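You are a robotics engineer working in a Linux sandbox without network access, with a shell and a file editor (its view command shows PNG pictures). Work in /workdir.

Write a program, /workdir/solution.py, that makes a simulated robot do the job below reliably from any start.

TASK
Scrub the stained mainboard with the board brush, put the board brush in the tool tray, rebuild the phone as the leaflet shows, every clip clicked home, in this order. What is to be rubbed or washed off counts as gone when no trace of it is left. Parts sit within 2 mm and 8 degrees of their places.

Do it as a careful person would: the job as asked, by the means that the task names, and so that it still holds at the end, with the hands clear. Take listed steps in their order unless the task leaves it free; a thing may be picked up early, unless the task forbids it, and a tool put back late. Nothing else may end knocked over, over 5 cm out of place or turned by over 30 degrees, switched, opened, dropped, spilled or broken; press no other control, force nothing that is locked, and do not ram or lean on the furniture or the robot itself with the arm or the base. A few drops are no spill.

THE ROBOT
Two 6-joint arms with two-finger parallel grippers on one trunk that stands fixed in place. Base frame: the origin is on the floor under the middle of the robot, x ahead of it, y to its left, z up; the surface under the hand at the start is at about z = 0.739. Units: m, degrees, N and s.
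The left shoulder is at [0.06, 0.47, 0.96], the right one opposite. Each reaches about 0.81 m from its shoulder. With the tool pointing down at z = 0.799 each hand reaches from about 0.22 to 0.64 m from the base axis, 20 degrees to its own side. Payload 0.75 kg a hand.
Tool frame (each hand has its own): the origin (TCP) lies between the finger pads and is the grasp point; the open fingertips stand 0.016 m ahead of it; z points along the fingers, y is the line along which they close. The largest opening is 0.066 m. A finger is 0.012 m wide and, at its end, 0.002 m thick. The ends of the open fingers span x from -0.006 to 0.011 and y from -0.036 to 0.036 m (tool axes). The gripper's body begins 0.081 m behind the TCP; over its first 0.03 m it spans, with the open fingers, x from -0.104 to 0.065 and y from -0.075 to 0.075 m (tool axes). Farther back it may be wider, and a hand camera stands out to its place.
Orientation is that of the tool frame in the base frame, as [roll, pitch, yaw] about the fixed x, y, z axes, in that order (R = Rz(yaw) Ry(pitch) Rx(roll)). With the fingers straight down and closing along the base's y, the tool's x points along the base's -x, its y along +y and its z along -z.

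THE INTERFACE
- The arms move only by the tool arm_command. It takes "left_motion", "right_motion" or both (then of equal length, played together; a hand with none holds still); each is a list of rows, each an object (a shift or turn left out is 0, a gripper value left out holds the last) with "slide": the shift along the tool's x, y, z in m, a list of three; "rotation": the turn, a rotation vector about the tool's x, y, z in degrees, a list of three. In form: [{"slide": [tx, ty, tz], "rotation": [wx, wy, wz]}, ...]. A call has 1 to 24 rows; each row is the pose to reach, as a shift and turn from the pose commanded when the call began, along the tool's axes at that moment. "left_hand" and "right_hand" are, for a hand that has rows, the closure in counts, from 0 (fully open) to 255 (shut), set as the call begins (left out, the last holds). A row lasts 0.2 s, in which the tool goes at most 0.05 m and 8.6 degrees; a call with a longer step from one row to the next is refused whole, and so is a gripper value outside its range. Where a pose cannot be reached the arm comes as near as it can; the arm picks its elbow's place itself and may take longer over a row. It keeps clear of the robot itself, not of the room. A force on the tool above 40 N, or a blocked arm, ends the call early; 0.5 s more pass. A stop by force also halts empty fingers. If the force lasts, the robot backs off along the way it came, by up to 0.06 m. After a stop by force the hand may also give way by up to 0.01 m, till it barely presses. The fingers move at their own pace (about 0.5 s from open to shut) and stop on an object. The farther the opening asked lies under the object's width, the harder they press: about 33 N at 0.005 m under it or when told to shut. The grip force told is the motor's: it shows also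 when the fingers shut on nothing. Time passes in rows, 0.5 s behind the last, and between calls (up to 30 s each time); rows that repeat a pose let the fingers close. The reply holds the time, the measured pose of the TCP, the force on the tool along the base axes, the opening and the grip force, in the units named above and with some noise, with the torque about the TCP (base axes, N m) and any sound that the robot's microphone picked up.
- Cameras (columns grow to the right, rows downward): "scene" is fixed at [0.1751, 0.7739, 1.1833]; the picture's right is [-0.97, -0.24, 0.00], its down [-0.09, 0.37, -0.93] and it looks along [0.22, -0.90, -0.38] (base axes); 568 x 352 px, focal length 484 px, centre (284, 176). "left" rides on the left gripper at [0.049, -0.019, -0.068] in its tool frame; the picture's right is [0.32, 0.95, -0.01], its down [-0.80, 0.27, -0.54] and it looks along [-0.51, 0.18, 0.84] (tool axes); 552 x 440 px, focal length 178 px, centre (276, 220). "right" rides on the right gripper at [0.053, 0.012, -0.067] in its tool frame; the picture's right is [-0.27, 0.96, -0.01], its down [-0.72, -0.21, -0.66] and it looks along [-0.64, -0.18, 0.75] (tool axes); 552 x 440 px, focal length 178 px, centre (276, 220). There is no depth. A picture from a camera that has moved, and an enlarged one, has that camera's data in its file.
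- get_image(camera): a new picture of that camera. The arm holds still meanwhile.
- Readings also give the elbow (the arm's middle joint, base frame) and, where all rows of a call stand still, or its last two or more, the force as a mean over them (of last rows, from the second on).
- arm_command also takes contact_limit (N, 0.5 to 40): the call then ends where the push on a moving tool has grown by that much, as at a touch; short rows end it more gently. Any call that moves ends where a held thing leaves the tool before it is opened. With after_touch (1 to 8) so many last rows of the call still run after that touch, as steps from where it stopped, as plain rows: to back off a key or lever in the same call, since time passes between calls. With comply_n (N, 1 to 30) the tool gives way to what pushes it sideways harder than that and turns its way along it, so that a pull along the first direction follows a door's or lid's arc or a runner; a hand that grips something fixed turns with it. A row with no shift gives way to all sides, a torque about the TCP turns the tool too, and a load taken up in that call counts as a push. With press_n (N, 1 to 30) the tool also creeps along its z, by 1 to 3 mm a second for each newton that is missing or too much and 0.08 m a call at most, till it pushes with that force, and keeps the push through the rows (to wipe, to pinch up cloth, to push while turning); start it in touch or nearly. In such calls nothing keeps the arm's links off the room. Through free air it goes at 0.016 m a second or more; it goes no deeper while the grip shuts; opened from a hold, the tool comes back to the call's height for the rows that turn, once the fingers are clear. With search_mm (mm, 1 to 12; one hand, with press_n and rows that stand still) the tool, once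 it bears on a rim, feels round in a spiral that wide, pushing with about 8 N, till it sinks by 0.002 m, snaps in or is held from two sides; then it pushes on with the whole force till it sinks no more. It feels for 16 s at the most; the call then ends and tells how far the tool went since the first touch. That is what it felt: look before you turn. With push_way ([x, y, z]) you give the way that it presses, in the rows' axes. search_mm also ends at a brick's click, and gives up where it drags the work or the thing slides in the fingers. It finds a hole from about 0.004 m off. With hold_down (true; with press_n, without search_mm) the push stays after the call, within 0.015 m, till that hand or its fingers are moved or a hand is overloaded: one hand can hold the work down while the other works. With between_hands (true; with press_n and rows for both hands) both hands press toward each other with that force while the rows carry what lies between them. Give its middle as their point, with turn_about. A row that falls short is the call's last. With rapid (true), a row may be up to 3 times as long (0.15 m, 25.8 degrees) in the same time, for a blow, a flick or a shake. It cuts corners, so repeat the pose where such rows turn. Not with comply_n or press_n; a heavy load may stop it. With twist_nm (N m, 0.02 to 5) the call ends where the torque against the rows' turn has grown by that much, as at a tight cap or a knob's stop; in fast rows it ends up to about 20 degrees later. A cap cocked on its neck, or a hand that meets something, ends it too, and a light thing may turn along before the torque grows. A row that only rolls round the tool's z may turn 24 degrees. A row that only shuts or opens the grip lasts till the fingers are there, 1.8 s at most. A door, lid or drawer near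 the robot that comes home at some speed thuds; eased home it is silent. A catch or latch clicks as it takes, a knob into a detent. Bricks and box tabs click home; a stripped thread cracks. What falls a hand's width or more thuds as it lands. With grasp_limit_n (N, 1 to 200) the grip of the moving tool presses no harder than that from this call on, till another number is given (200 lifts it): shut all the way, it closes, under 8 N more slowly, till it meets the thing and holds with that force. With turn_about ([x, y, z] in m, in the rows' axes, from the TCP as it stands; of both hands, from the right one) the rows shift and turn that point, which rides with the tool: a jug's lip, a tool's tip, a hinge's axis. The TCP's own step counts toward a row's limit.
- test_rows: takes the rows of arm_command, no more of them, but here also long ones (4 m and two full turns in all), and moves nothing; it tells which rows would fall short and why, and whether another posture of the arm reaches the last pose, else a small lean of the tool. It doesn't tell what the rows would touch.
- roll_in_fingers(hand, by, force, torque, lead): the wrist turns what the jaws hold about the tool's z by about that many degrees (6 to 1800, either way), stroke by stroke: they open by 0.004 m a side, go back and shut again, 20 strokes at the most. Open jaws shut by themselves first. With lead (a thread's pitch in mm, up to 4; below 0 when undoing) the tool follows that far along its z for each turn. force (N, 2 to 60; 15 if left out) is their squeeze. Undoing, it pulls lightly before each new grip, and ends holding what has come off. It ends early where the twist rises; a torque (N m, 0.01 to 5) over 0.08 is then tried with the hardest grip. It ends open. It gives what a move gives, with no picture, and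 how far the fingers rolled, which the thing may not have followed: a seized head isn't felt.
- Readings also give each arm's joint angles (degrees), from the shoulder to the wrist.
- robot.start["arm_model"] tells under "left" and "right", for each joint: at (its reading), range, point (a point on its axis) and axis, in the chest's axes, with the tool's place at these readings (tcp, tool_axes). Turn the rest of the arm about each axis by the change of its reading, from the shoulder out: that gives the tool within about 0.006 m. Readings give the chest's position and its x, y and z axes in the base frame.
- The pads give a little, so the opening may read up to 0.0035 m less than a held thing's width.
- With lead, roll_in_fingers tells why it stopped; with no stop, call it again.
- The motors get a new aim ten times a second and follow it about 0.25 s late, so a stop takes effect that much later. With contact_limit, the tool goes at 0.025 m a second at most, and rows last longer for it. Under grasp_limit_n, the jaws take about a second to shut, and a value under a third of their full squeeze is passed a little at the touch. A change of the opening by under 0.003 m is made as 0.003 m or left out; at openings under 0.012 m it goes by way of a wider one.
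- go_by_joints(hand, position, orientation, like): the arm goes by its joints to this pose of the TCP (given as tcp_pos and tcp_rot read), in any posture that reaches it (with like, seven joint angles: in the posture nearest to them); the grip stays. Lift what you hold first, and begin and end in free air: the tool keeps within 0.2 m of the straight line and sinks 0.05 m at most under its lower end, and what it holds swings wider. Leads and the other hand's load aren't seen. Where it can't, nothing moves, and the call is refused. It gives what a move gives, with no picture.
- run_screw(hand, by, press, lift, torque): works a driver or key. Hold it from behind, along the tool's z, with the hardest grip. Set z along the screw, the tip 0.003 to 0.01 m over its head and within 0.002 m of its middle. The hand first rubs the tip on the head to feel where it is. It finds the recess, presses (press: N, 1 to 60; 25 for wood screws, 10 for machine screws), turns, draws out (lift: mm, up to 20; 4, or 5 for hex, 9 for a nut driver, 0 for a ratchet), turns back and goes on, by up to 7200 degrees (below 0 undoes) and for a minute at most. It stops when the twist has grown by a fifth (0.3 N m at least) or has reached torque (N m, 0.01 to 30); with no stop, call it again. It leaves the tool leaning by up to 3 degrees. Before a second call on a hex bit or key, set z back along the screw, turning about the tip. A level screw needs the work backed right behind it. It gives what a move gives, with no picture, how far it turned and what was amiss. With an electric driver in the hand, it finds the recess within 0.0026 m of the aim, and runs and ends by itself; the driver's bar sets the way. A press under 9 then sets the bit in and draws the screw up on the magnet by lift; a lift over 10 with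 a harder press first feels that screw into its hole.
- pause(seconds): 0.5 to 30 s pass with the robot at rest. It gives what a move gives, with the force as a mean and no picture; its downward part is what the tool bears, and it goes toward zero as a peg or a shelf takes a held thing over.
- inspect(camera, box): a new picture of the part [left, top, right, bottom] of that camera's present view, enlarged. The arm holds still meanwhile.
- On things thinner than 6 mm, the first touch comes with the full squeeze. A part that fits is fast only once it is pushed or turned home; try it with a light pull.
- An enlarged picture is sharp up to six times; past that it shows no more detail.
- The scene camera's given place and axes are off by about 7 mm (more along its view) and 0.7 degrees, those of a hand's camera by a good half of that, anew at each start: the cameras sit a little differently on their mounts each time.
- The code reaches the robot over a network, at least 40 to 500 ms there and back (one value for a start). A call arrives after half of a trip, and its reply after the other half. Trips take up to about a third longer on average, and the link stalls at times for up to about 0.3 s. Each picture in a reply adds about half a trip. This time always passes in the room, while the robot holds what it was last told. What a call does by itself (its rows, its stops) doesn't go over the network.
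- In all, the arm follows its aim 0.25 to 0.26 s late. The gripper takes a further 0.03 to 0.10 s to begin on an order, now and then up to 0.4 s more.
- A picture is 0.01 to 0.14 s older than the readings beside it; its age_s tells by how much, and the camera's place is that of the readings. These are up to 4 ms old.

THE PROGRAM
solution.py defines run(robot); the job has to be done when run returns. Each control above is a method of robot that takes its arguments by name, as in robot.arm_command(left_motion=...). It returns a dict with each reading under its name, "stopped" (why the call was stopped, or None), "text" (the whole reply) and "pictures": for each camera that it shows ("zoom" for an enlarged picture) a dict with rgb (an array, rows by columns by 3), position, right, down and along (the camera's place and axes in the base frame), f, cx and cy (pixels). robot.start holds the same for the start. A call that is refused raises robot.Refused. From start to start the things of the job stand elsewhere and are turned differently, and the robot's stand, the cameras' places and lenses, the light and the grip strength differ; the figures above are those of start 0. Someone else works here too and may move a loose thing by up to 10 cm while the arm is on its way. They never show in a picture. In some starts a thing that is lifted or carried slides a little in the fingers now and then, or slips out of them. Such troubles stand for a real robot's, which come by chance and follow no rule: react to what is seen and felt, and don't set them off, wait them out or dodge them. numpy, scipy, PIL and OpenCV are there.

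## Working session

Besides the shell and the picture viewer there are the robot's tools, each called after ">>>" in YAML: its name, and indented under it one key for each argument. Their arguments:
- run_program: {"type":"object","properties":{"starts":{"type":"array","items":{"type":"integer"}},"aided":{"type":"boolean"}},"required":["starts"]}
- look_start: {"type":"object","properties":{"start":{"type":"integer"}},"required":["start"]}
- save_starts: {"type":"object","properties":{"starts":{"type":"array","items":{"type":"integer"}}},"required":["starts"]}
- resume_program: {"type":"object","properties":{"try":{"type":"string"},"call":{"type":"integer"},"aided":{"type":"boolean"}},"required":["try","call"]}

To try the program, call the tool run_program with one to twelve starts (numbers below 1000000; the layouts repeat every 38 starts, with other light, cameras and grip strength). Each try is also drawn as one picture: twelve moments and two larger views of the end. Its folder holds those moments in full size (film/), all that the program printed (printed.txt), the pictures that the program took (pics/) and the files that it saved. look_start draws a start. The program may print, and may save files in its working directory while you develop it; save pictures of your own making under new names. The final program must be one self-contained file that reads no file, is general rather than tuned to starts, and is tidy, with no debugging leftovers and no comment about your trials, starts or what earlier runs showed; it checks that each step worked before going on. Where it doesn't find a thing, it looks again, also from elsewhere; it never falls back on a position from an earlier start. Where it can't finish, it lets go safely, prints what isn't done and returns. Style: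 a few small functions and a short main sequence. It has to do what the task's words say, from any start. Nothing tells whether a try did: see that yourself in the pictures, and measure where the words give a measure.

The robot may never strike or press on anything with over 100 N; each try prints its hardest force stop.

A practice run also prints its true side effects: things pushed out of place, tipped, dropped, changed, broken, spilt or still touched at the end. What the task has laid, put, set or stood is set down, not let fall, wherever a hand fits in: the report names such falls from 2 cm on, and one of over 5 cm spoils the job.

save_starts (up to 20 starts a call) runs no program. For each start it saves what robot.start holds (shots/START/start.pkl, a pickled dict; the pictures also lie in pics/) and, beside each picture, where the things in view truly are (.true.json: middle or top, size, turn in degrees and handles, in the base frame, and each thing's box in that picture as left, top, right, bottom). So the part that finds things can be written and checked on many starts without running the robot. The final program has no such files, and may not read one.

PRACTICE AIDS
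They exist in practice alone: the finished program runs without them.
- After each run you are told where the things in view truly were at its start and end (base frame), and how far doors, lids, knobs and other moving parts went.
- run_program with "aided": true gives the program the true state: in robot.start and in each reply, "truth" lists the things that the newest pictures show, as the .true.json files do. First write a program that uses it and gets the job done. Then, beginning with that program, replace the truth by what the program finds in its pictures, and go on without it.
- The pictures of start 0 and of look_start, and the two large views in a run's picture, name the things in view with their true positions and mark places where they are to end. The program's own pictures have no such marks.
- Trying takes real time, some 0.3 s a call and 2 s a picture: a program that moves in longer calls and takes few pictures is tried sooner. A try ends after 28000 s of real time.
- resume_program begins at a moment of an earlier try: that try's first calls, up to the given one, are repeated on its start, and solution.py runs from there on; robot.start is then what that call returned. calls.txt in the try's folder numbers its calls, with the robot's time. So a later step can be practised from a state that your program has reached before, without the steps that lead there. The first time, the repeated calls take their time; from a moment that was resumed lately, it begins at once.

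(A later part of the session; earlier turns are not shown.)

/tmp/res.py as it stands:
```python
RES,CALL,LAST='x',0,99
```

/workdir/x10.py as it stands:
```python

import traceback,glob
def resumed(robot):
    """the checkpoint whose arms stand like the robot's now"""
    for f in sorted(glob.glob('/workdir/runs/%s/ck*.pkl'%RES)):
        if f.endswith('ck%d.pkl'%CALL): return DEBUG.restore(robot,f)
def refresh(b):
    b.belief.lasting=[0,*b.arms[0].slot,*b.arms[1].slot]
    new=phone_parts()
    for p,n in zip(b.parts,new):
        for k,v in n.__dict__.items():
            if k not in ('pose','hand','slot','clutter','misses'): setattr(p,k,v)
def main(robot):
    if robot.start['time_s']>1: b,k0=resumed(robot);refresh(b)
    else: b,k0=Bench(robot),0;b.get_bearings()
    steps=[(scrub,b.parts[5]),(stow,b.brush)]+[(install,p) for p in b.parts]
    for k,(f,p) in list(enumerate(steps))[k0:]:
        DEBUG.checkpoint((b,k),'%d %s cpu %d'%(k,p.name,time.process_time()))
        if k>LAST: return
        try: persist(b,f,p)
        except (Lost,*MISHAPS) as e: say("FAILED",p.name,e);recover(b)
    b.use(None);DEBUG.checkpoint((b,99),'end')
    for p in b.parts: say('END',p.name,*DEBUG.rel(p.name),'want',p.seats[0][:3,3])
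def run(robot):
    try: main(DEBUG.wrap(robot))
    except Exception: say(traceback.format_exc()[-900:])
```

```bash
cd /workdir && cat sm.sh && cat rs.sh && cat mk.sh && ./sm.sh 040 'FAILED\|TROUBLE' | cut -c1-200 | head -150
```

```text
#!/bin/bash
# sm.sh RUNprefix [pattern]: short summary
for d in /workdir/runs/$1*; do echo "== ${d##*/}"; grep -h "${2:-CHECKP\|TROUBLE\|MISFIT\|OFFSET\|height\|Error\|Lost\|pop}" $d/log.txt | sed 's/  */ /g; s/CHECKPOINT/CK/; s/\[ /[/g; s/ \]/]/g; s/\. / /g; s/ camera//; s/stained //' | cut -c1-${W:-130}; done
#!/bin/bash
# rs.sh TRY CALL LAST [extra.py]: build solution.py that resumes from that checkpoint
echo "RES,CALL,LAST='$1',$2,${3:-99}" > /tmp/res.py; /workdir/mk.sh x_common.py /tmp/res.py x10.py $4 $5
#!/bin/bash
# usage: mk.sh experiment.py
cd /workdir; cat src/a_math.py src/b_shapes.py src/c_vision.py src/d_parts.py src/e_arm.py src/f_plan.py src/g_hand.py src/h_bench.py src/i_job.py src/z_debug.py "$@" > solution.py; python3 -c "import solution"
== 040_start112
[742 919s] TROUBLE the fingers missed the wide
[882 1044s] TROUBLE the wide left the tool
[1079 1276s] TROUBLE stopped in row 3 (left hand): the held thing left the tool; the commanded pose is now the measured one
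[1943 2279s] TROUBLE stopped in row 3 (left hand): the held thing left the tool; the commanded pose is now the measured one
[1969 2313s] TROUBLE stopped in row 3 (left hand): the held thing left the tool; the commanded pose is now the measured one
[1994 2348s] TROUBLE the fingers missed the board shield
[2237 2645s] TROUBLE no arm can carry the back cover to its place
[2253 2666s] TROUBLE no arm can carry the back cover to its place
[2269 2687s] TROUBLE no arm can carry the back cover to its place
[2285 2707s] TROUBLE no arm can carry the back cover to its place
[2301 2728s] TROUBLE no arm can carry the back cover to its place
[2317 2748s] TROUBLE no arm can carry the back cover to its place
[2317 2748s] FAILED back cover no arm can carry the back cover to its place
[2367 2812s] TROUBLE the fingers missed the bezel
[2720 3218s] FAILED bezel the camera bezel is nowhere to be seen
== 040_start76
[335 429s] TROUBLE the fingers missed the selfie
[1259 1533s] TROUBLE the charging board does not come away freely
[1318 1596s] TROUBLE stopped in row 3 (left hand): the held thing left the tool; the commanded pose is now the measured one
[2084 2492s] FAILED fingerprint sensor the fingerprint sensor is nowhere to be seen
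[2125 2553s] TROUBLE stopped in row 19 (right hand): the held thing left the tool; the commanded pose is now the measured one
[2508 3024s] TROUBLE the back cover does not go home
== 040_start77
[360 455s] TROUBLE stopped in row 9 (left hand): the held thing left the tool; the commanded pose is now the measured one
[713 973s] FAILED selfie the selfie camera is nowhere to be seen
[944 1257s] TROUBLE the wide is not where it was
[1283 1665s] TROUBLE the mainboard is not to be seen in the fingers
[2253 2798s] TROUBLE the fingerprint sensor does not go home
[2278 2830s] TROUBLE stopped in row 4 (right hand): the held thing left the tool; the commanded pose is now the measured one
[2484 3065s] TROUBLE the back cover is not to be seen in the fingers
[2525 3114s] TROUBLE the back cover is not where it was
[2591 3179s] TROUBLE the back cover is not to be seen in the fingers
[2672 3256s] TROUBLE the back cover is not to be seen in the fingers
[2745 3325s] TROUBLE the back cover is not to be seen in the fingers
[2780 3365s] TROUBLE the fingers missed the back cover
[2780 3365s] FAILED back cover the fingers missed the back cover
[2829 3427s] TROUBLE the phone frame is not where it was
[2863 3477s] TROUBLE stopped in row 21 (right hand): the held thing left the tool; the commanded pose is now the measured one
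[2899 3518s] TROUBLE the phone frame is not where it was
[2935 3571s] TROUBLE stopped in row 22 (left hand): the held thing left the tool; the commanded pose is now the measured one
[2986 3635s] TROUBLE the fingers missed the bezel
[3391 4118s] FAILED bezel the camera bezel is nowhere to be seen
== 040_start79
[622 932s] FAILED board brush the board brush is nowhere to be seen
[2366 3230s] TROUBLE no arm can carry the link ribbon to its place
[2386 3260s] TROUBLE no arm can carry the link ribbon to its place
[2402 3284s] TROUBLE no arm can carry the link ribbon to its place
[2418 3308s] TROUBLE no arm can carry the link ribbon to its place
[2434 3332s] TROUBLE no arm can carry the link ribbon to its place
[2450 3356s] TROUBLE no arm can carry the link ribbon to its place
[2450 3356s] FAILED link ribbon no arm can carry the link ribbon to its place
[2553 3509s] TROUBLE the board shield is not to be seen in the fingers
[2626 3600s] TROUBLE the board shield is not to be seen in the fingers
[2655 3650s] TROUBLE the fingers missed the board shield
[2689 3701s] TROUBLE stopped in row 1 (left hand): the held thing left the tool; the commanded pose is now the measured one
[2724 3752s] TROUBLE stopped in row 3 (left hand): the held thing left the tool; the commanded pose is now the measured one
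[3059 4239s] TROUBLE the back cover is not to be seen in the fingers
== 040_start80
[1998 2897s] TROUBLE the fingers missed the board shield
[2112 3049s] TROUBLE the board shield is not to be seen in the fingers
[2178 3131s] TROUBLE the board shield is not to be seen in the fingers
[2450 3535s] TROUBLE the fingers missed the back cover
[2466 3555s] TROUBLE no arm can carry the back cover to its place
[2482 3581s] TROUBLE no arm can carry the back cover to its place
[2540 3678s] TROUBLE no arm can carry the back cover to its place
[2556 3702s] TROUBLE no arm can carry the back cover to its place
[2572 3726s] TROUBLE no arm can carry the back cover to its place
[2572 3726s] FAILED back cover no arm can carry the back cover to its place
[2971 4356s] TROUBLE the bezel does not go home
[3220 4720s] TROUBLE the bezel does not go home
[3238 4746s] TROUBLE the bezel is not where it was
[3423 5017s] TROUBLE the bezel does not go home
[3696 5413s] TROUBLE the bezel is not at its seat
[3827 5592s] TROUBLE the bezel does not go home
[3827 5592s] FAILED bezel the camera bezel does not go home
== 040_start81
[539 672s] TROUBLE the selfie is not at its seat
[728 914s] TROUBLE the fingers missed the coin motor
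[763 954s] TROUBLE stopped in row 3 (left hand): the held thing left the tool; the commanded pose is now the measured one
[814 1025s] TROUBLE stopped in row 1 (left hand): the held thing left the tool; the commanded pose is now the measured one
[833 1055s] TROUBLE no arm can carry the coin motor to its place
[849 1082s] TROUBLE no arm can carry the coin motor to its place
[1247 1753s] FAILED coin motor the coin motor is nowhere to be seen
[1386 1920s] TROUBLE stopped in row 1 (left hand): the force on the tool passed its limit at 40 N (the readings are from after the
[1444 2022s] TROUBLE no arm can carry the earpiece to its place
[1830 2586s] FAILED earpiece the earpiece is nowhere to be seen
[3665 4852s] TROUBLE the board shield is not to be seen in the fingers
[3696 4892s] TROUBLE stopped in row 3 (right hand): the held thing left the tool; the commanded pose is now the measured one
[3721 4924s] TROUBLE the fingers missed the board shield
[3792 5018s] TROUBLE stopped in row 3 (right hand): the held thing left the tool; the commanded pose is now the measured one
[3817 5049s] TROUBLE the fingers missed the board shield
[4150 5476s] TROUBLE stopped in row 3 (right hand): the held thing left the tool; the commanded pose is now the measured one
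[4207 5541s] TROUBLE stopped in row 3 (right hand): the held thing left the tool; the commanded pose is now the measured one
[4263 5606s] TROUBLE the fingers missed the back cover
[4373 5744s] TROUBLE stopped in row 1 (right hand): the held thing left the tool; the commanded pose is now the measured one
[4490 5865s] TROUBLE the back cover is not to be seen in the fingers
[4546 5936s] TROUBLE the back cover is not to be seen in the fingers
[4546 5936s] FAILED back cover the back cover is not to be seen in the fingers
[4903 6453s] TROUBLE the bezel does not go home
[5270 6952s] TROUBLE the bezel does not go home
[5623 7441s] TROUBLE the bezel does not go home
[5956 7913s] TROUBLE the bezel does not go home
[6140 8158s] TROUBLE stopped in row 2 (right hand): the force on the tool passed its limit at 41 N (the readings are from after th
[6423 8582s] TROUBLE the bezel does not go home
[6423 8582s] FAILED bezel the camera bezel does not go home
== 040_start86
[373 493s] TROUBLE stopped in row 11 (left hand): the held thing left the tool; the commanded pose is now the measured one
[422 554s] TROUBLE stopped in row 4 (left hand): the held thing left the tool; the commanded pose is now the measured one
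[568 746s] TROUBLE the fingers missed the coin motor
[933 1286s] FAILED coin motor the coin motor is nowhere to be seen
[1406 1796s] TROUBLE the wide is not at its seat
[1449 1858s] TROUBLE the fingers missed the wide
[1486 1909s] TROUBLE the fingers missed the wide
[1535 1968s] TROUBLE stopped in row 6 (right hand): the held thing left the tool; the commanded pose is now the measured one
[3303 4051s] TROUBLE the bezel does not go home
[3594 4456s] TROUBLE the bezel does not go home
[3867 4842s] TROUBLE the bezel does not go home
[4134 5225s] TROUBLE the bezel does not go home
[4431 5632s] TROUBLE the bezel does not go home
[4719 6030s] TROUBLE the bezel does not go home
[4719 6030s] FAILED bezel the camera bezel does not go home
== 040_start87
[309 454s] TROUBLE stopped in row 3 (left hand): the held thing left the tool; the commanded pose is now the measured one
[663 912s] FAILED board brush the board brush is nowhere to be seen
[1930 2510s] TROUBLE no arm can carry the link ribbon to its place
[1946 2531s] TROUBLE no arm can carry the link ribbon to its place
[1962 2553s] TROUBLE no arm can carry the link ribbon to its place
[1978 2575s] TROUBLE no arm can carry the link ribbon to its place
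[1994 2596s] TROUBLE no arm can carry the link ribbon to its place
[2010 2618s] TROUBLE no arm can carry the link ribbon to its place
[2010 2618s] FAILED link ribbon no arm can carry the link ribbon to its place
[2349 3077s] TROUBLE the back cover is not to be seen in the fingers
[2374 3120s] TROUBLE the back cover is not where it was
[2486 3239s] TROUBLE the back cover is not to be seen in the fingers
[2581 3339s] TROUBLE the back cover is not to be seen in the fingers
[2832 3686s] TROUBLE the bezel is not at its seat
[2847 3709s] TROUBLE the bezel is not at its seat
[2862 3732s] TROUBLE the bezel is not at its seat
[2877 3755s] TROUBLE the bezel is not at its seat
[2892 3778s] TROUBLE the bezel is not at its seat
[2907 3801s] TROUBLE the bezel is not at its seat
[2907 3801s] FAILED bezel the camera bezel is not at its seat
== 040_start89
[613 769s] FAILED board brush the board brush is nowhere to be seen
[1259 1514s] TROUBLE stopped in row 3 (right hand): the held thing left the tool; the commanded pose is now the measured one
[1725 2002s] TROUBLE the wide does not go home
[2275 2668s] TROUBLE the fingers missed the charging board
[2349 2759s] TROUBLE the charging board is not where it was
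[2950 3452s] TROUBLE the fingers missed the fingerprint sensor
```

```bash
cd /workdir && cp -r src src_ctx10 && cat src/d_parts.py src/e_arm.py
```

```text
class Item(Thing):
    """A thing to be carried.

    grips: middle, direction and width of the places to pinch it, and what speaks against each;
    waist: at what height it is pinched; depth: how far under that the fingertips reach.
    """

    def __init__(self, name, fold, grips, waist, depth):
        super().__init__(name, Shape(PRISMS[name]), fold)
        self.grips, self.waist, self.depth = grips, waist, depth
        self.small, self.thin = self.shape.radius < 12, self.shape.face < 2.5
        self.clutter, self.misses = None, []
        self.loose = name in ("wide camera", "main camera")


class Part(Item):
    """A part of the phone, with its place in the frame.

    button: the point of it that is pressed; span: how far apart the fingertips stand there, along its x and y.
    """

    def __init__(self, name, seat, *description, button, span=(0, 0), clip=True):
        super().__init__(name, *description)
        self.seats = [pose(seat, 360 * k / self.fold * Z) for k in range(self.fold)]
        self.button, self.span, self.clip = button, span, clip
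        self.laid, self.stuck, self.clicks_before = False, False, None

    def nearest_seat(self, T):
        return max(self.seats, key=lambda seat: seat[:, 0] @ T[:, 0])


def across(length, width):
    return [(0, 0, 0, width, 0), (0, 0, 90, length, 0)]


def square(width):
    return across(width, width) + [(0, 0, yaw, 1.4 * width, 3) for yaw in (45, 135)]


def around(diameter):
    return [(0, 0, yaw, diameter, 0) for yaw in range(0, 180, 15)]


HEAD_GRIP, HANDLE_GRIPS = [(75, 0, 0, 10.2, 0)], [(x, 0, 0, 13, abs(x + 15) / 60) for x in (-55, -15, 10, 45)]


def phone_parts():
    """The parts in the order of the leaflet."""
    return [
        Part("selfie camera", (-67, 6.5, FLOOR), 4, square(7.85), 2.1, 1.1, button=4.2 * Z),
        Part("coin motor", (-67, -24, FLOOR), 24, around(9.8), 2.5, 1.2, button=3.1 * Z, clip=False),
        Part("earpiece", (-67, -8, FLOOR), 2, across(7.4, 13.8), 2.5, 1.2, button=3 * Z, clip=False),
        Part("wide camera", (-48, 22, FLOOR), 4, square(10.75), 3.2, 1.5, button=5.8 * Z),
        Part("main camera", (-63.5, 22, FLOOR), 4, square(12.7), 3.2, 1.5, button=5.9 * Z),
        Part("stained mainboard", (-29.65, 0, FLOOR), 1, [(-12.85, -7, 90, 33, 0), (-20, -9.45, 0, 45.5, 4)], 1.5, 3,
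             button=(-13, -4, 2.75), span=(18, 16), clip=False),
        Part("loudspeaker", (62.7, 18.4, FLOOR), 2, across(20, 26.6), 2.8, 1.5, button=3.8 * Z, span=(10, 12)),
        Part("charging board", (62.8, -14.3, FLOOR), 1, across(19.85, 34.85), 1.3, 1.1,
             button=(0, -2, 2.3), span=(10, 9), clip=False),
        Part("flat battery", (13.25, 4.1, FLOOR), 1, [(x, 0, 0, 55.2, (x / 20) ** 2) for x in (0, -14, 14, -28, 28)], 3, 1.6,
             button=4.4 * Z, span=(40, 40), clip=False),
        Part("link ribbon", (25.8, -28.3, FLOOR + 2.8), 2, [(0, 0, 0, 6, 0)], 0.9, 1.4, button=1.8 * Z),
        Part("board shield", (-42.3, 0, FLOOR + 3.8), 1, [(0, -5, 90, 32.4, 0), (-7, -8.45, 0, 42.8, 4)], 0.5, 1.1,
             button=(0.5, -2, 0.6), span=(16, 16)),
        Part("fingerprint sensor", (-36, 0, FLOOR + 4.7), 24, around(11.6), 1.1, 0.9, button=1.6 * Z),
        Part("back cover", (0, 0, 8.6), 1, [(-53, -10, 0, 49.4, 0), (-58.6, 0, 90, 33.4, 0.5)], 1.1, 2.9,
             button=0.8 * Z, span=(30, 30)),
        Part("camera bezel", (-55.6, 21.9, 10.4), 2, across(33.9, 19), 1.1, 1, button=1.2 * Z, span=(27.4, 12))]


# -------------------------------------------------------------------- arms

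class Trouble(Exception):
    """A step did not work."""


class Lost(Exception):
    """A thing is nowhere to be found."""


def rows_between(A, B, shift, turn):
    """In how many steps of at most this shift and turn the pose A gets to B."""
    move = as_vector(inv(A) @ B)
    return int(max(norm(move[:3]) / shift, norm(move[3:]) / turn)) + 1


def hand_pose(tip, yaw, lean=0):
    """The tool pose with the fingertips there, pointing down and leaning toward the heading yaw."""
    return pose(tip, yaw * Z) @ spin((180 - lean) * Y) @ pose(-TIP)


def fingertips(opening, width=TIP_WIDTH):
    """The corners of the fingers' ends, in the tool's axes."""
    return TIP + np.c_[box(width, opening), np.full(4, -0.2)]


def lowest(T, opening=0):
    """How far down the fingertips reach at a tool pose."""
    return apply(T, fingertips(opening))[:, 2].min()


class Arm:
    """One arm, commanded joint by joint so that its sag and friction can be allowed for."""
    # Command minus angle, in the middle of the friction, for the levers of the upper arm, the forearm and the hand.
    SAG = -np.array([[0, 0, 0], [.96, .64, .13], [0, .45, .08], [0, 0, 0], [0, 0, .35], [0, 0, 0]])
    FRICTION = np.array([.33, .66, .42, .14, .12, .27])     # half the dead band; the shoulder's per degree of sag
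    SCATTER = np.array([.06, .12, .18, .14, .2, .12])       # of where a joint comes to rest
    CREEP = np.array([.015, .01, .01, .2, .2, .15])         # the step at which the friction builds up
    STIFFNESS = np.radians([76, 210, 225, 36, 78, 18]) * 1000     # N mm per degree
    LIFT_LIMIT = 69.9

    def __init__(self, robot, belief, side):
        self.robot, self.belief, self.side = robot, belief, side
        self.slot, self.load, self.clicks, self.q = belief.reserve(belief.ARM_DOUBT), None, 0, 0
        belief.lasting += list(self.slot)
        self.fence = SHOULDER["right"][1]       # how far to the right it goes of its own accord
        self.read(robot.start)
        picture = robot.start["pictures"][side]
        self.focal, self.middle = picture["f"], np.array([picture["cx"], picture["cy"]])
        self.given_mount, self.mount_readings = inv(forward(side, self.q)) @ camera_pose(picture), []
        self.command, self.trim, self.friction = self.q, np.zeros(6), self.FRICTION
        self.trim_doubt, self.friction_doubt = (0.5 * self.SCATTER) ** 2, (0.12 * self.FRICTION) ** 2
        self.fingers = Thing("fingers", None)
        belief.put(self.fingers, np.eye(4), np.zeros(6), self)

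    def call(self, control, **arguments):
        try:
            reply = getattr(self.robot, control)(**arguments)
        except self.robot.Refused as refusal:
            raise Trouble(f"{control} was refused: {refusal}") from None
        heard = "".join(line for line in reply["text"].splitlines() if line.startswith("heard"))
        self.clicks += heard.count("snap") - heard.count("pop")
        return reply

    # what is known about it

    def read(self, reply):
        def value(name):
            return np.array(reply[f"{self.side}_{name}"], float)
        before, self.q = self.q, np.delete(value("joint angles"), 2)
        self.travel = min(1, norm((self.q - before) * [1, 1, .5, 1, .5, .3]) / 30)
        self.belief.loosen(self.slot, np.sqrt(self.travel) * self.belief.ARM_DRIFT)
        self.poses = [pose(value("tcp_pos") * 1000,
                           Rotation.from_euler("xyz", value("tcp_rot"), degrees=True).as_rotvec(degrees=True))]
        self.angles, self.force, self.opening = self.q, value("contact_force"), 1000 * value("opening")
        self.squeeze, self.reply, self.view = value("finger_force"), reply, View()
        self.fuse()

    def fuse(self):
        """The joint angles that agree best with all readings taken at this posture."""
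        back = inv(forward(self.side, self.angles))
        weight = np.sqrt(len(self.poses)) / np.array([.12, .12, .12, .05, .05, .05])
        miss = np.mean([as_vector(back @ T) for T in self.poses], 0)
        A = np.r_[jacobian(self.side, self.angles) * weight[:, None], np.eye(6) / 0.04]
        self.q = self.angles + np.linalg.lstsq(A, np.r_[miss * weight, np.zeros(6)], rcond=None)[0]

    @staticmethod
    def levers(q):
        return np.sin(np.radians([q[1] + 11, q[1] + q[2], q[1] + q[2] + q[4]]))

    def bending(self, q):
        """How each offset and bend of the error model shows in the joints."""
        return np.c_[np.eye(6), np.eye(6)[:, [1, 2, 4]] * (self.levers(q) - [.85, .95, 0])]

    def sensitivity(self):
        J = jacobian(self.side, self.q + self.offsets(self.q))
        return np.c_[J @ self.bending(self.q), np.r_[self.tool[:3, :3].T, np.zeros((3, 3))]]

    def offsets(self, q):
        return self.bending(q) @ self.belief.state[self.slot[:9]]

    def pose_at(self, q):
        return pose(self.belief.state[self.slot[9:12]]) @ forward(self.side, q + self.offsets(q))

    def joints_for(self, T):
        q = inverse(self.side, pose(-self.belief.state[self.slot[9:12]]) @ T)
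        return q - self.offsets(q - self.offsets(q))

    @property
    def tool(self):
        return self.pose_at(self.q)

    @property
    def tip(self):
        return apply(self.tool, TIP)

    @property
    def lowest(self):
        return lowest(self.tool, self.opening)

    @property
    def mount(self):
        return self.given_mount @ nudge(self.belief.state[self.slot[12:]])

    @property
    def eye(self):
        return self.tool @ self.mount

    # its camera

    def snap(self, point=None, size=0):
        """Add a picture to the view from this posture: whole, or enlarged to a patch of that size at the point."""
        while self.travel > 0.01:
            self.read(self.call("pause", seconds=0.5))
        if point is None:
            picture = self.call("get_image", camera=self.side)["pictures"][self.side]
        else:
            seen = apply(inv(self.eye), point)
            scale = self.focal / max(seen[2], 10)
            half = self.middle * np.clip(size * scale / (2 * self.middle[1]), 1 / 6, 1)
            centre = np.clip(seen[:2] * scale + self.middle, half, 2 * self.middle - half)
            box = [float(v) for v in np.r_[centre - half, centre + half]]
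            picture = self.call("inspect", camera=self.side, box=box)["pictures"]["zoom"]
        told = camera_pose(picture) @ inv(self.given_mount)
        self.mount_readings.append(as_vector(inv(told) @ self.poses[0]))
        self.poses.append(told @ nudge(np.mean(self.mount_readings, 0)))
        self.fuse()
        self.view.add(picture)
        DEBUG.picture(self, picture)

    def sight(self, hiding=()):
        """The view from this posture, but for what the fingers and these things hide, and its eye."""
        bodies = [apply(self.tool, blade) for blade in Fingers(self.opening).blades(60)]
        bodies += [apply(thing.place, thing.shape.points) for thing in hiding]
        self.view.screen_off([apply(inv(self.eye), body) for body in bodies])
        return self.view, self.eye

    def hints(self, thing, within, yaws=(-6, -3, 0, 3, 6)):
        """Poses before the camera that a search for a thing finds within so many mm of its place."""
        (T, _, S), shape = self.belief.expect(self, thing), thing.shape
        ray = inv(T)[:3, 3]
        doubt = np.sqrt(ray @ S[:3, :3] @ ray) / (ray @ ray)
        planes = [pose(k * doubt * T[:3, 3]) @ T @ pose(shape.face * Z)
                  for k in ((-1.6, -0.8, 0, 0.8, 1.6) if doubt * shape.radius > 1.5 * shape.step else (0,))]
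        return [None] + [Survey(self.view, plane, shape.radius + 5 * shape.step + within, shape.step).find(shape, yaws)[0][1]
                         for plane in planes]

    def see(self, thing, least=0.35, within=0, hiding=(), **options):
        """Match a thing in the pictures taken at this posture. Gives the share of its edges found, or 0."""
        if thing is not self.fingers:
            self.sight(hiding)
        return self.belief.observe(self, self.view, thing, least, self.hints(thing, within, **options) if within else [None])

    # its motion

    def dead_band(self, q):
        """What the friction's measure is multiplied by: the shoulder's grows with its load."""
        return np.array([1, -self.SAG[1] @ self.levers(q), 1, 1, 1, 1])

    def lead(self, q, ways=0, force=np.zeros(3)):
        """The command that brings the joints, moving these ways, to these angles with the fingertips exerting a force."""
        force = force @ forward(self.side, q)[:3, :3]
        give = np.degrees(jacobian(self.side, q).T) @ np.r_[force, np.radians(np.cross(TIP, force))] / self.STIFFNESS
        return q + self.SAG @ self.levers(q) + self.trim + ways * self.friction * self.dead_band(q) + give

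    def swing(self, T):
        """Go through free air by the joints. This also sets the command to a known pose."""
        q = self.lead(self.joints_for(T))
        aim = forward(self.side, q)
        angles = Rotation.from_matrix(aim[:3, :3]).as_euler("xyz", degrees=True)
        self.read(self.call("go_by_joints", hand=self.side, position=list(aim[:3, 3] / 1000), orientation=list(angles),
                            like=list(np.insert(q, 2, 0))))
        self.command = q

    def send(self, commands, opening=None, **options):
        """Play rows of joint commands."""
        if opening is not None:
            options[f"{self.side}_hand"] = int(round(255 * np.clip(1 - opening / 66, 0, 1)))
        rows = [self.command]
        for q in np.minimum(commands, [360, self.LIFT_LIMIT, 360, 360, 360, 360]):
            n = rows_between(forward(self.side, rows[-1]), forward(self.side, q), 46, 8)
            rows += list(np.linspace(rows[-1], q, n + 1)[1:])
        for k in range(1, len(rows), 24):
            chunk, back = rows[k:k + 24], inv(forward(self.side, self.command))
            moves = [as_vector(back @ forward(self.side, q)) for q in chunk]
            options[f"{self.side}_motion"] = [{"slide": list(m[:3] / 1000), "rotation": list(m[3:])} for m in moves]
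            self.read(self.call("arm_command", **options))
            self.command = self.q if self.reply["stopped"] else chunk[-1]
            DEBUG.move(self)
            if self.reply["stopped"] and (self.load or "left the tool" not in self.reply["stopped"]):
                raise Trouble(self.reply["stopped"])
            if self.load and self.opening < 2:
                raise Trouble(f"the {self.load.name} left the tool")
            if self.reply["stopped"]:
                return self.send(rows[k:])
            if "out of reach" in self.reply["text"]:
                self.swing(pose([2, 0, 2]) @ self.tool)

    def grip(self, opening, rows=3, **options):
        self.send([self.command] * rows, opening, **options)

    def go(self, *goals, pace=30, force=0, **options):
        """Move the tool in straight lines through these poses, easing out of the first and into the last."""
        poses = [self.tool]
        for start, goal in zip([self.tool, *goals], goals):
            n = rows_between(start, goal, pace, 6.5)
            poses += [between(start, goal, step / n) for step in range(1, n + 1)]
        poses[1:1] = [between(*poses[:2], 0.3)]
        poses[-1:-1] = [between(*poses[-2:], 0.65)]
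        path = [self.joints_for(T) for T in poses[1:]]
        ways = np.tanh(np.diff([self.q, *path], axis=0) / self.CREEP)
        self.send([self.lead(q, way, -force * Z) for q, way in zip(path, ways)], **options)

    def rise(self, height, pace=6):
        self.go(raised(self.tool, height), pace=pace)

    def adjust(self, step):
        """Make one small step of the joints, and learn their trim and friction from the miss."""
        before, way = self.q, np.tanh(step / self.CREEP)
        command = self.lead(before + step, way)
        if abs(command - self.command)[:3].max() < 0.15 and not step[1]:
            # The motors ignore a command that barely changes, so vary the shoulder's within its dead band.
            command[1] += np.copysign(0.2, command[1] - self.command[1])
        self.send([command])
        stuck = (abs(self.q - before) < 0.04) * [1, 1, 1, 0, 0, 1]
        miss, way = (before + step - self.q + 0.1 * way * stuck).clip(-.5, .5), way * self.dead_band(before)
        gain = (step != 0) / (self.trim_doubt + way ** 2 * self.friction_doubt + self.SCATTER ** 2)
        self.trim = (self.trim + gain * self.trim_doubt * miss).clip(-2.5 * self.SCATTER, 2.5 * self.SCATTER)
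        self.friction = (self.friction + gain * self.friction_doubt * way * miss).clip(*np.outer([.5, 1.6], self.FRICTION))
        self.trim_doubt = self.trim_doubt * (1 - gain * self.trim_doubt) + (0.02 * self.FRICTION) ** 2
        self.friction_doubt = self.friction_doubt * (1 - gain * way ** 2 * self.friction_doubt) + (0.02 * self.FRICTION) ** 2

    def linearise(self, goal, points):
        """How the joints shift these points of the tool and turn the tool, and what of that is missing to a goal."""
        T = self.tool
        J = np.kron(np.eye(2), T[:3, :3]) @ jacobian(self.side, self.q + self.offsets(self.q))
        levers = np.radians(np.dot(points, T[:3, :3].T))
        return (np.vstack([J[:3] + np.cross(J[3:].T, lever).T for lever in levers] + [J[3:]]),
                np.r_[(apply(goal, points) - apply(T, points)).ravel(), as_vector(goal @ inv(T))[3:]])

    def steer(self, goal, points, across, upright, tries=40):
        """Adjust the joints till these points of the tool are within so many mm of where the goal has them."""
        scale = np.r_[np.tile([across, across, upright], len(points)), 2.5, 2.5, 2.5]
        self.trim_doubt = np.maximum(self.trim_doubt, (0.3 * self.SCATTER) ** 2)
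        for attempt in range(tries + 1):
            A, miss = self.linearise(goal, points)
            DEBUG.steer(self, attempt, miss, len(points))
            if abs(miss / scale).max() < 1 + attempt / tries or attempt == tries:
                DEBUG.steered(self)
                return abs(miss / scale).max() < 2
            self.adjust(self.best_step(A / scale[:, None], miss / scale))

    @staticmethod
    def best_step(A, miss):
        """The step that removes the miss with the fewest of the three heavy joints, which stay put when unused."""
        for heavy in ((0, 0, 0), (0, 1, 0), (0, 0, 1), (1, 0, 0), (0, 1, 1), (1, 1, 0), (1, 1, 1)):
            used = A * [*heavy, 1, 1, 1]
            step = np.linalg.solve(used.T @ used + 0.3 * np.eye(6), used.T @ miss)
            if abs(A @ step - miss).max() < 0.85 - 0.15 * sum(heavy):
                break
        return step

    def push(self, force, T):
        """Bear down with this force on what holds the tool up at the pose T."""
        command = self.lead(self.joints_for(T), np.sign(force) * np.eye(6)[1], -force * Z)
        self.send([(self.command + command) / 2, command])

    def drag(self, shift, turn, force=4):
        """Bear down lightly, and pull harder and harder till the fingertips have shifted and turned so far."""
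        tips = fingertips(self.opening, 0)[1:3]
        goal = pose(self.tip + shift, turn * Z) @ pose(-self.tip) @ self.tool
        way = unit(self.linearise(goal, tips)[1][:6])
        weight = np.r_[np.ones(6), 0.15, 0.15, 0.15]
        for pull in np.arange(0.5, 6, 0.6):
            A, miss = self.linearise(goal, tips)
            if miss[:6] @ way < 0.4:
                break
            A = A * weight[:, None] * [1, 0, 1, 1, 1, 1]     # the shoulder has too much friction for this
            step = np.linalg.solve(A.T @ A + 0.01 * np.eye(6), A.T @ (miss * [1, 1, 0, 1, 1, 0, 0, 0, 0.15]))
            self.send([self.lead(self.q + step, np.tanh(step / 0.2), pull * unit(shift) - force * Z)])
            DEBUG.say("   drag", apply(goal, TIP) - self.tip, self.force)
```

```bash
cd /workdir && cat src/f_plan.py src/g_hand.py
```

```text
# ---------------------------------------------------------------- planning

CARRY = 46      # how high over the table the fingertips travel
BODY = np.c_[polygon(65, 25, 0, 50, -104, 25, -104, -25, 0, -50, 65, -25), np.full(6, -81)]    # the gripper's corners
SHANKS = np.concatenate([Fingers(20).blades(length) for length in (25, 50)])[:, [4, 7]].reshape(-1, 3)


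def hand_angles(T):
    """The yaw and the lean of a tool pose."""
    yaw = heading(T[:, 1]) - 90
    return yaw, heading([-T[2, 2], T[:3, 2] @ spin(yaw * Z)[:3, 0]])


def spread(poses, points):
    """The points at each of many poses."""
    return points @ np.swapaxes(poses[..., :3, :3], -1, -2) + poses[..., None, :3, 3]


def off_trunk(T):
    """How far the gripper's body stays from the robot's own at these tool poses."""
    return (spread(T, BODY) @ [1, 0, 0.3]).min(-1) - 434


def strain(arm, T):
    """How awkward tool poses are for an arm; infinite where it cannot take them."""
    q = inverse(arm.side, T) - arm.offsets(np.array([0, 62, 45, 0, 45, 0]))
    _, lift, elbow, twist, bend, roll = np.moveaxis(abs(q), -1, 0)
    lean = np.degrees(np.arccos(np.clip(-T[..., 2, 2], -1, 1)))
    terms = [lean / 40, (55 - elbow) / 15, (lift - 64) / 4, twist / 70, (28 - bend) / 15, roll / 300, 1 - off_trunk(T) / 35]
    possible = (lift < 70) & (elbow > 20) & (twist < 100) & (bend > 15) & (bend < 118) & (roll < 160) & (terms[-1] < 1)
    return np.where(possible, np.square(np.maximum(terms, 0)).sum(0), np.inf)


def effort(bench, T):
    """The strain of tool poses for each arm; infinite too where the hand would meet the jig or the trays."""
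    cost = np.array([strain(arm, T) for arm in bench.arms])
    some = np.isfinite(cost).any(0)
    x, y, z = np.moveaxis(spread(inv(bench.phone.pose) @ T[some], np.r_[BODY, SHANKS]), -1, 0)
    blocked = ((abs(x) < 102) & (abs(y) < 60) & (z < 7)).any(1) | (z[:, :len(BODY)] < 16 - JIG).any(1)
    cost[:, some] += np.where(blocked, np.inf, 0)
    return cost


def aloft(arm, T, height=CARRY):
    return raised(T, max(0, arm.belief.table + height - apply(T, TIP)[2]))


def in_reach(arm, T, elbow=45):
    """The pose, shifted as far as it takes to keep the hand over the bench and the elbow bent."""
    T = pose([max(0, 25 - off_trunk(T)), max(0, arm.fence - T[1, 3]), 0]) @ T
    inward = pose(-2 * unit((T[:3, 3] - SHOULDER[arm.side]) * [T[0, 3] > 330, 1, 0]))
    while arm.joints_for(T)[2] < elbow:
        T = inward @ T
    return T


def route(arm, A, B):
    """Tool poses from A to B along which the wrist stays within its limits and a held thing stays level."""
    (yaw_a, lean_a), (yaw_b, lean_b) = hand_angles(A), hand_angles(B)
    q_a, q_b = arm.joints_for(A), arm.joints_for(B)
    turn = wrap(yaw_b - yaw_a)
    for turn in (turn, turn - np.copysign(360, turn)):
        n = int(max(norm(B[:3, 3] - A[:3, 3]) / 29, np.hypot(turn, lean_b - lean_a) / 6.3)) + 1
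        stops = np.linspace([*apply(A, TIP), yaw_a, lean_a], [*apply(B, TIP), yaw_a + turn, lean_b], n + 1)
        path = [in_reach(arm, hand_pose(s[:3], *s[3:]), min(40, q_a[2], q_b[2])) for s in stops[1:-1]] + [B]
        q = np.array([q_a] + [arm.joints_for(T) for T in path])
        if abs(np.diff(q, axis=0)).max() < 45 and abs(q[1:, [3, 5]]).max() < 172 and q[:, 4].max() < 124:
            return path
    return None


def pinch(lean, depth):
    """The tool pose with the blades centred on the origin and their lowest corner so far under it."""
    T = hand_pose(0 * Z, 0, lean)
    T = raised(T, -depth - lowest(T))
    blade = apply(T, np.r_[BLADE_END[1:3], BLADE_END[1:3] + 30 * BLADE_TAPER[1:3]])
    corner = blade[:2, 2].argmin()
    sides = [np.interp(0, blade[i, 2] + [0, 1e-3, 2e-3], blade[i, 0]) for i in ([corner, 0, 2], [corner, 1, 3])]
    return pose(-np.mean(sides) * X) @ T


def on_posts(item, table):
    return tilt(item.pose) < 10 and (POST + TRAY) / 2 < item.pose[2, 3] - table < JIG


def ground(item, table):
    """The height of what is under the fingers beside an item."""
    return item.foot - (POST - TRAY) * on_posts(item, table)


def grasps(item, table):
    """All ways to pinch an item where it lies: tool poses, widths, and what speaks against each."""
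    options, floor = [], ground(item, table)
    for x, y, yaw, width, against in item.grips:
        against = np.inf if against >= 3 and on_posts(item, table) else against
        centre, closing = apply(item.pose, [x, y, item.waist]), (item.pose @ spin(yaw * Z))[:3, 1]
        fingers = Fingers(width + 6).outline()[::7]
        for lean in range(-40, 51, 5):
            T = pinch(lean, min(item.depth, centre[2] - floor))
            for flip, shift in product((-90, 90), (0,) if item.thin else (0, -3.5, 3.5)):
                G = pose(centre, (heading(closing) + flip) * Z) @ pose(shift * X) @ T
                crowded = 0 if on_posts(item, table) else item.clutter(apply(inv(item.pose) @ G, fingers))
                missed = sum(np.exp(-(norm(as_vector(inv(G) @ item.pose @ M)[3:]) / 25) ** 2) for M in item.misses)
                options.append((G, width, against + abs(shift) / 4 + 15 * closing[2] ** 2 + 25 * crowded + 2 * missed))
    return [np.array(column) for column in zip(*options)]


def hindrance(phone, T, widths):
    """How far fingers round things of these widths have to stay over the tool poses T, to clear what is in the phone."""
    tips = np.array([np.concatenate(Fingers(width + 3).blades(4)) for width in widths])
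    return np.maximum(0, -phone.shape.clearance(spread(inv(phone.pose) @ T, tips), 2.5))


def easiest(bench, cost, starts, ends, widths):
    """Of the ways to carry, indexed by arm, end and grasp, the cheapest that a wrist can follow."""
    for a, end, g in zip(*np.unravel_index(np.argsort(cost, None)[:150], cost.shape)):
        arm = bench.arms[a]
        if np.isfinite(cost[a, end, g]) and route(arm, aloft(arm, starts[g]), aloft(arm, ends[end, g])):
            return Carry(arm, starts[g], widths[g], ends[end, g], end, cost[a, end, g])
    return Carry(None, None, 0, None, 0, np.inf)


Carry = namedtuple("Carry", "arm start width end goal cost")


def plan_carry(bench, item, goals, stops=()):
    """The first leg of the easiest way to one of the goals, if need be by way of stops on the table."""
    starts, widths, against = grasps(item, bench.belief.table)
    ends = np.array([*goals, *stops])[:, None] @ inv(level(item.pose)) @ starts
    cost, is_stop = effort(bench, ends), np.arange(len(ends)) >= len(goals)
    if isinstance(item, Part):
        cost[:, ~is_stop] += (hindrance(bench.phone, ends[~is_stop], widths) / 3) ** 2
        against += hindrance(bench.phone, starts, widths) ** 2
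    rest = np.where(is_stop, np.inf, 0)
    for _ in range(2):
        onward = (cost + rest[:, None]).min(1, keepdims=True)
        rest[is_stop] = 1.5 + 1.5 * item.thin + (cost + onward).min((0, 2))[is_stop]
    rest += norm(ends[:, 0, :3, 1] - starts[0, :3, 1], axis=1) * item.shape.radius / 150
    return easiest(bench, (effort(bench, starts) + against)[:, None] + cost + rest[:, None], starts, ends, widths)


def plan_turn(bench, item, stops):
    """The carry to one of the stops that turns an item farthest toward upright."""
    starts, widths, against = grasps(item, bench.belief.table)
    options = [(stop[:3, 3] + height * Z, heading(stop[:3, 3] - shoulder), lean) for stop in stops[::len(stops) // 6 + 1]
               for shoulder in SHOULDER.values() for lean in range(-45, 61, 5) for height in (8, 14, 20)]
    ends = np.array([hand_pose(*option) for option in options])
    up = unit(item.pose[:3, 2] @ starts[:, :3, :3] * [1, 0, 1])
    askew = np.degrees(np.arccos(np.clip(ends[:, 2, :3] @ up.T, -1, 1)))
    release = effort(bench, ends) + [(tip[2] - bench.belief.table) / 15 for tip, _, _ in options]
    cost = (effort(bench, starts) + against)[:, None] + release[..., None] + askew / 12 + 5 * (askew > 91)
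    return easiest(bench, cost, starts, np.broadcast_to(ends[:, None], (*askew.shape, 4, 4)), widths)


def plan_touch(bench, part):
    """The arm, the tool pose and the opening that best bring a corner of each fingertip onto a part in the phone."""
    T = bench.phone.pose @ part.nearest_seat(inv(bench.phone.pose) @ part.pose)
    point = np.r_[apply(part.pose, part.button)[:2], apply(T, part.button)[2]]
    options = [(hand_pose(point, heading(part.pose[:, 0]) + yaw, lean) @ pose([-TIP_WIDTH / 2 * np.sign(lean), 0, 0.2]),
                (part.span / (abs(spin(yaw * Z)[:2, 1]) + 1e-6)).min())
               for yaw in range(0, 360, 15) for lean in (-20, -12, 12, 16, 20, 25, 30, 35, 40, 45, 50)]
    room = np.array([bench.phone.shape.clearance(apply(inv(bench.phone.pose) @ G, Fingers(opening).outline()[::3]), 1.5)
                     for G, opening in options])
    poses = np.array([G for G, _ in options])
    cost = (effort(bench, poses) + 3 * np.minimum(room - 0.3, 0) ** 2
            + [np.minimum(strain(arm, raised(poses, -30)), 20) + 0.5 * (arm is not bench.arm) for arm in bench.arms])
    if not np.isfinite(cost.min()):
        raise Trouble(f"no fingertip gets to the {part.name}")
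    a, k = np.unravel_index(cost.argmin(), cost.shape)
    return bench.arms[a], *options[k]


# ---------------------------------------------------------------- handling

JIG_PLAY = [.5, .5, 0, 0, 0, .4]    # how far a touch may shift and turn the frame in the jig


def travel(arm, T, **options):
    """Bring the tool to a pose over the things on the table."""
    start, end = aloft(arm, arm.tool), aloft(arm, T)
    path = route(arm, start, end)
    if path:
        return arm.go(start, *path, T, **options)
    if arm.load:
        raise Trouble(f"the wrist cannot turn the {arm.load.name} that far")
    arm.go(in_reach(arm, aloft(arm, start, 130)))
    arm.swing(in_reach(arm, aloft(arm, end, 130)))
    arm.go(end, T, **options)


def overlook(arm, point, distance, turn=0, least_lean=0):
    """A tool pose that points at the point from this high over it, leaning as little as the arm's reach allows."""
    yaw = heading(point - SHOULDER[arm.side])
    options = np.array([hand_pose(point, yaw, lean) @ spin(turn * Z) @ pose([-8, 0, -distance / np.cos(np.radians(lean))])
                        for lean in range(least_lean, 55, 5)])
    return in_reach(arm, options[np.argmin(strain(arm, options) + np.arange(len(options)) / 4)], 30)


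def viewpoint(arm, T, point, side):
    """A tool pose turned like T, from which the camera sees the point past the fingers, so many degrees to one side."""
    T = aloft(arm, T)
    eye, ray = (T @ arm.mount)[:3, 3], T[:3, :3] @ np.tan(np.radians([-12, side, 45]))
    return in_reach(arm, pose(point - eye - ray * (point - eye)[2] / ray[2]) @ T, 30)


def look(arm, thing, **options):
    arm.snap(thing.middle, 2 * thing.shape.radius + 16 + 2 * options.get("within", 0))
    return arm.see(thing, **options)


def follow(arm, thing):
    """Look at a thing again, trusting this view most for where it lies across."""
    arm.belief.loosen(thing.slot, [.4, .4, .1, 0, 0, .2])
    if not look(arm, thing, least=0.25):
        raise Trouble(f"the {thing.name} is not where it was")


def examine(arm, thing, T, hiding=(), spare=0):
    """Measure where a thing is from two sides, with the hand turned as in T. So many of the views may fail."""
    for side, within in ((-20, 12), (20, 5)):
        travel(arm, viewpoint(arm, T, apply(T, TIP), side), opening=None if arm.load else 66)
        if thing.shape.radius > 60:
            arm.snap(apply(T, TIP), 100)
        spare -= not look(arm, thing, within=within, hiding=hiding)
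        if spare < 0:
            raise Trouble(f"the {thing.name} is not where it was")


def tied(T, thing):
    """A function that gives the pose T, shifted and turned about the vertical as the thing has been since."""
    then = thing.pose
    return lambda: pose(thing.pose[:3, 3], heading((thing.pose @ inv(then))[:, 0]) * Z) @ pose(-then[:3, 3]) @ T


def feel_ground(arm, item):
    """Set the open fingers down on either side of an item, and so learn how high it lies."""
    floor = ground(item, arm.belief.table)
    arm.rise(floor + 0.5 - arm.lowest, pace=4)
    arm.push(5, arm.tool)
    DEBUG.say("FEEL", item.name, "%.2f" % (arm.lowest - floor), "lean %.0f" % hand_angles(arm.tool)[1], arm.side, arm.force)
    if abs(arm.lowest - floor) < 3:
        arm.belief.feel(arm, item, arm.lowest - floor)
    arm.push(0.5, arm.tool)


def reach_round(item, carry):
    """Bring the open fingers round an item. Gives the pose in the tool's axes that it will have once they shut."""
    arm, grasp, pads = carry.arm, tied(carry.start, item), fingertips(carry.width)
    examine(arm, item, grasp())
    item.misses.append(inv(item.pose) @ grasp())
    raised_up = on_posts(item, arm.belief.table)
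    above = 3 + apply(item.pose, item.shape.hull)[:, 2].max() - lowest(grasp())
    arm.go(aloft(arm, grasp()), raised(grasp(), above + 2), opening=carry.width + 8 + 5 * raised_up)
    follow(arm, item)
    arm.steer(raised(grasp(), above), pads, 1, 2, 15)
    item.loose = True
    if (isinstance(item, Part) and abs(wrap(tilt(item.pose), 180)) < 10 and item.foot < arm.belief.table + JIG
            and not (raised_up and item.shape.radius > 40)):
        feel_ground(arm, item)
    free = lowest(grasp()) > ground(item, arm.belief.table) + 0.6 or arm.lowest > lowest(grasp()) + 2
    if free:
        arm.rise(lowest(grasp()) - arm.lowest, pace=4)
    follow(arm, item)
    if free:
        arm.steer(grasp(), pads * [0.3, 0.5, 1], 0.7 if item.small else 1.3, 0.4 - 0.18 * item.thin + item.roughness[2], 20)
    DEBUG.say("before", as_vector(inv(grasp()) @ arm.tool), "low %.2f" % (arm.lowest - item.foot), arm.force)
    return nudge(as_vector(inv(arm.tool) @ grasp()) * [1, 0, 1, 0, 1, 0]) @ inv(grasp()) @ item.pose


def pick(item, carry):
    """Pinch an item as planned, and lift it. Tells whether the fingers have it squarely."""
    arm, held = carry.arm, reach_round(item, carry)
    height = arm.tip[2]
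    arm.grip(0, 6, grasp_limit_n=15)
    DEBUG.say("SHUT %s %.1f of %.1f" % (item.name, arm.opening, carry.width))
    squarely = abs(arm.opening + 0.7 - carry.width) < (1.5 if item.small else 3.5)
    if arm.opening < 0.5 * min(carry.width, 12) or not squarely and item.foot > arm.belief.table + POST - 4:
        raise Trouble(f"the fingers missed the {item.name}")
    arm.belief.put(item, held, item.roughness + [.5, .5, .2, 1, 1, 1.5], arm)
    arm.load = item
    look(arm, item)
    arm.rise(20)
    DEBUG.say("rose %.1f" % (arm.tip[2] - height))
    if arm.tip[2] < height + 14.5:
        arm.rise(height - arm.tip[2], pace=4)
        let_go(arm, item.place, np.full(6, 3))
        raise Trouble(f"the {item.name} does not come away freely")
    item.misses.clear()
    return squarely


def check_load(arm):
    """Measure how the load sits in the fingers, where it may have slid."""
    item, slide = arm.load, np.array([3, 3, 3, 12, 12, 4])
    arm.snap(item.middle, 2 * item.shape.radius + 22)
    (T, _, S), view = arm.belief.expect(arm, item), arm.sight()[0]
    still = fit(view, item.shape, T, S + np.diag(0.04 * slide) ** 2)[0]
    slid = max(fit(view, item.shape, T, S + np.diag(slide) ** 2, hint)[0] for hint in arm.hints(item, 9))
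    DEBUG.say("  load %.2f %.2f" % (still, slid))
    slid = slid > max(0.4, still + 0.12)
    arm.belief.loosen(item.slot, slide * (1 if slid else 0.04))
    if not arm.see(item, 0.18, within=9 * slid):
        raise Trouble(f"the {item.name} is not to be seen in the fingers")


def let_go(arm, T, doubt):
    """Open the fingers a little, expect their load at T, and draw them up."""
    item, arm.load = arm.load, None
    arm.belief.put(item, T, doubt)
    arm.grip(arm.opening + 4.5 + 5 * item.roughness[1])
    arm.rise(15)


def set_down(arm, T, floor):
    """Bring the load to the tool pose T, or as near as keeps it and the fingers just off the floor, and let it go."""
    item = arm.load
    lowest = apply(T, np.r_[apply(item.pose, item.shape.hull), BLADE_END])[:, 2].min()
    T = raised(T, max(0, floor + 0.5 - lowest))
    travel(arm, raised(T, 8))
    arm.steer(raised(T, 6), [TIP], 3, 2, 5)
    arm.rise(apply(T, TIP)[2] - arm.tip[2], pace=3)
    let_go(arm, raised(item.place, floor - item.foot), [2, 2, 1, 3, 3, 3])


def rub(arm, spot, width):
    """Stroke the held brush to and fro along the x of the pose spot, working across this width."""
    held = inv(arm.load.pose @ BRISTLES)
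    T = spot @ pose(-width / 2 * Y) @ held
    travel(arm, raised(T, 10), opening=0, grasp_limit_n=200)
    arm.steer(raised(T, 6), [TIP], 1.5, 2, 6)
    arm.rise(-9, pace=3)
    arm.push(3, arm.tool)
    spot = raised(spot, arm.tip[2] - apply(T, TIP)[2])
    floor = arm.tip[2] - 3
    strokes = [spot @ pose([9 * (-1) ** k, y, 0]) @ held
               for k, y in enumerate(np.arange(-width / 2 - 2, width / 2 + 4, 0.5).clip(-width / 2, width / 2 + 1))]
    for k in range(0, len(strokes), 7):
        arm.go(*strokes[k:k + 7], pace=7, force=3)
        DEBUG.say("  rub", apply(inv(spot) @ arm.load.place, BRISTLES[:3, 3]), arm.force, arm.opening)
        if arm.tip[2] < floor or arm.opening < 5:
            raise Trouble(f"the {arm.load.name} gives way in the fingers")
    arm.rise(12, pace=4)
    check_load(arm)


def lay_in(arm, phone, seat):
    """Hold the load just over its seat in the phone and let it go."""
    part, corners = arm.load, arm.load.shape.corners()
    gap, play = 1.1, 0.55 if part.thin and part.clip else 0.35

    def over(gap):
        T = seat @ inv(part.pose)
        points = np.vstack([apply(T, Fingers(arm.opening + wider).outline()) for wider in (0, 2.5, 4.5)]
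                           + [apply(seat, part.shape.hull)])
        return phone.pose @ raised(T, gap + max(1.8, -phone.shape.clearance(points, 1)))

    def check():
        arm.snap((phone.pose @ seat)[:3, 3], 120)
        check_load(arm)
        arm.belief.loosen(phone.slot, [.2, .2, 0, 0, 0, .15])
        arm.see(phone, hiding=[part])

    arm.belief.loosen(phone.slot, JIG_PLAY)
    examine(arm, phone, over(20), [part], spare=1)
    arm.go(over(15), over(6))
    check()
    for _ in range(5):
        if not arm.steer(over(gap), apply(part.pose, corners), 0.6 * play, 0.7):
            gap += 0.6
        check()
        DEBUG.say("hover", as_vector(inv(phone.pose @ seat) @ part.place), arm.force)
        if abs(apply(part.place, corners) - apply(phone.pose @ seat, corners))[:, :2].max() < play:
            break
    let_go(arm, phone.pose @ raised(seat, 1.4), [.7, .7, 1.5, 3, 3, 2])


def misfit(arm, phone, part):
    """Look at a part in the phone from three sides. Gives the motion from its seat to where it lies, if it is seen."""
    shape, seat, sights = part.shape, part.nearest_seat(inv(phone.pose) @ part.pose), []
    arm.belief.loosen(phone.slot, JIG_PLAY)
    for turn in np.array([100, 0, -100]) * np.copysign(1, arm.q[5] * MIRROR[arm.side][5]):
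        T = overlook(arm, part.middle, 30 + shape.radius / 2, turn)
        travel(arm, viewpoint(arm, T, part.middle, 20), opening=66)
        arm.snap(part.middle, 2 * shape.radius + 24)
        seen = look(arm, phone, within=4, hiding=[part])
        sights.append((arm.sight()[0], inv(phone.seen) if seen else inv(phone.pose) @ arm.eye))
    view, eye = sights[0]
    survey = Survey(view, inv(eye) @ raised(seat, shape.face + 1), shape.radius + 5 * shape.step + 5, shape.step)
    starts = seat, inv(phone.pose) @ part.pose, eye @ survey.find(shape, range(-24, 25, 3))[0][1]
    doubt = 1.2, 1.2, .6, 40 / shape.radius, 40 / shape.radius, 3
    quality, T = max((triangulate(shape, sights, start, 0.5, doubt) for start in starts), key=first)
    DEBUG.misfit(arm, part, seat, sights, quality, T, off_colour(shape, sights, T))
    if quality < 0.33:
        return None
    arm.belief.put(part, phone.pose @ T, np.ones(6))
    return as_vector(inv(seat) @ T) * [1, 1, 1, 1, 1, part.fold < 24]


def touch(arm, T, opening):
    """Set the fingertips down lightly at the pose T. Gives how far over it they come to rest."""
    travel(arm, raised(T, 10), opening=opening)
    for allowed in (1, 1.1, 1.2, 1.4, 1.7, np.inf):
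        arm.steer(raised(T, 5), fingertips(opening, 0), 0.6, 1, 15)
        arm.rise(apply(T, TIP)[2] - arm.tip[2] - 0.5, pace=3)
        if norm((arm.tip - apply(T, TIP))[:2]) < allowed + opening / 10:
            break
        arm.rise(5)
    arm.push(2.5, arm.tool)
    return arm.lowest - lowest(T)


def press(arm, limit):
    """Bear down harder and harder, up to a force or a step past a click, or till the fingertips slide off."""
    T, clicks, out = arm.tool, arm.clicks, []
    for force in range(7, limit + 10, 5):
        clicked = arm.clicks > clicks
        arm.push(force, T)
        out.append("%d:%.1f/%d%s" % (force, (arm.tip - apply(T, TIP))[2], arm.force[2], "C" * (arm.clicks - clicks)))
        if clicked or arm.force[2] > limit or norm(arm.tip - apply(T, TIP)) > 3.5:
            break
    DEBUG.say("press", np.round(hand_angles(T)), (arm.tip - apply(T, TIP)) @ spin(hand_angles(T)[0] * Z)[:3, :3], *out)
    arm.push(0, T)
```

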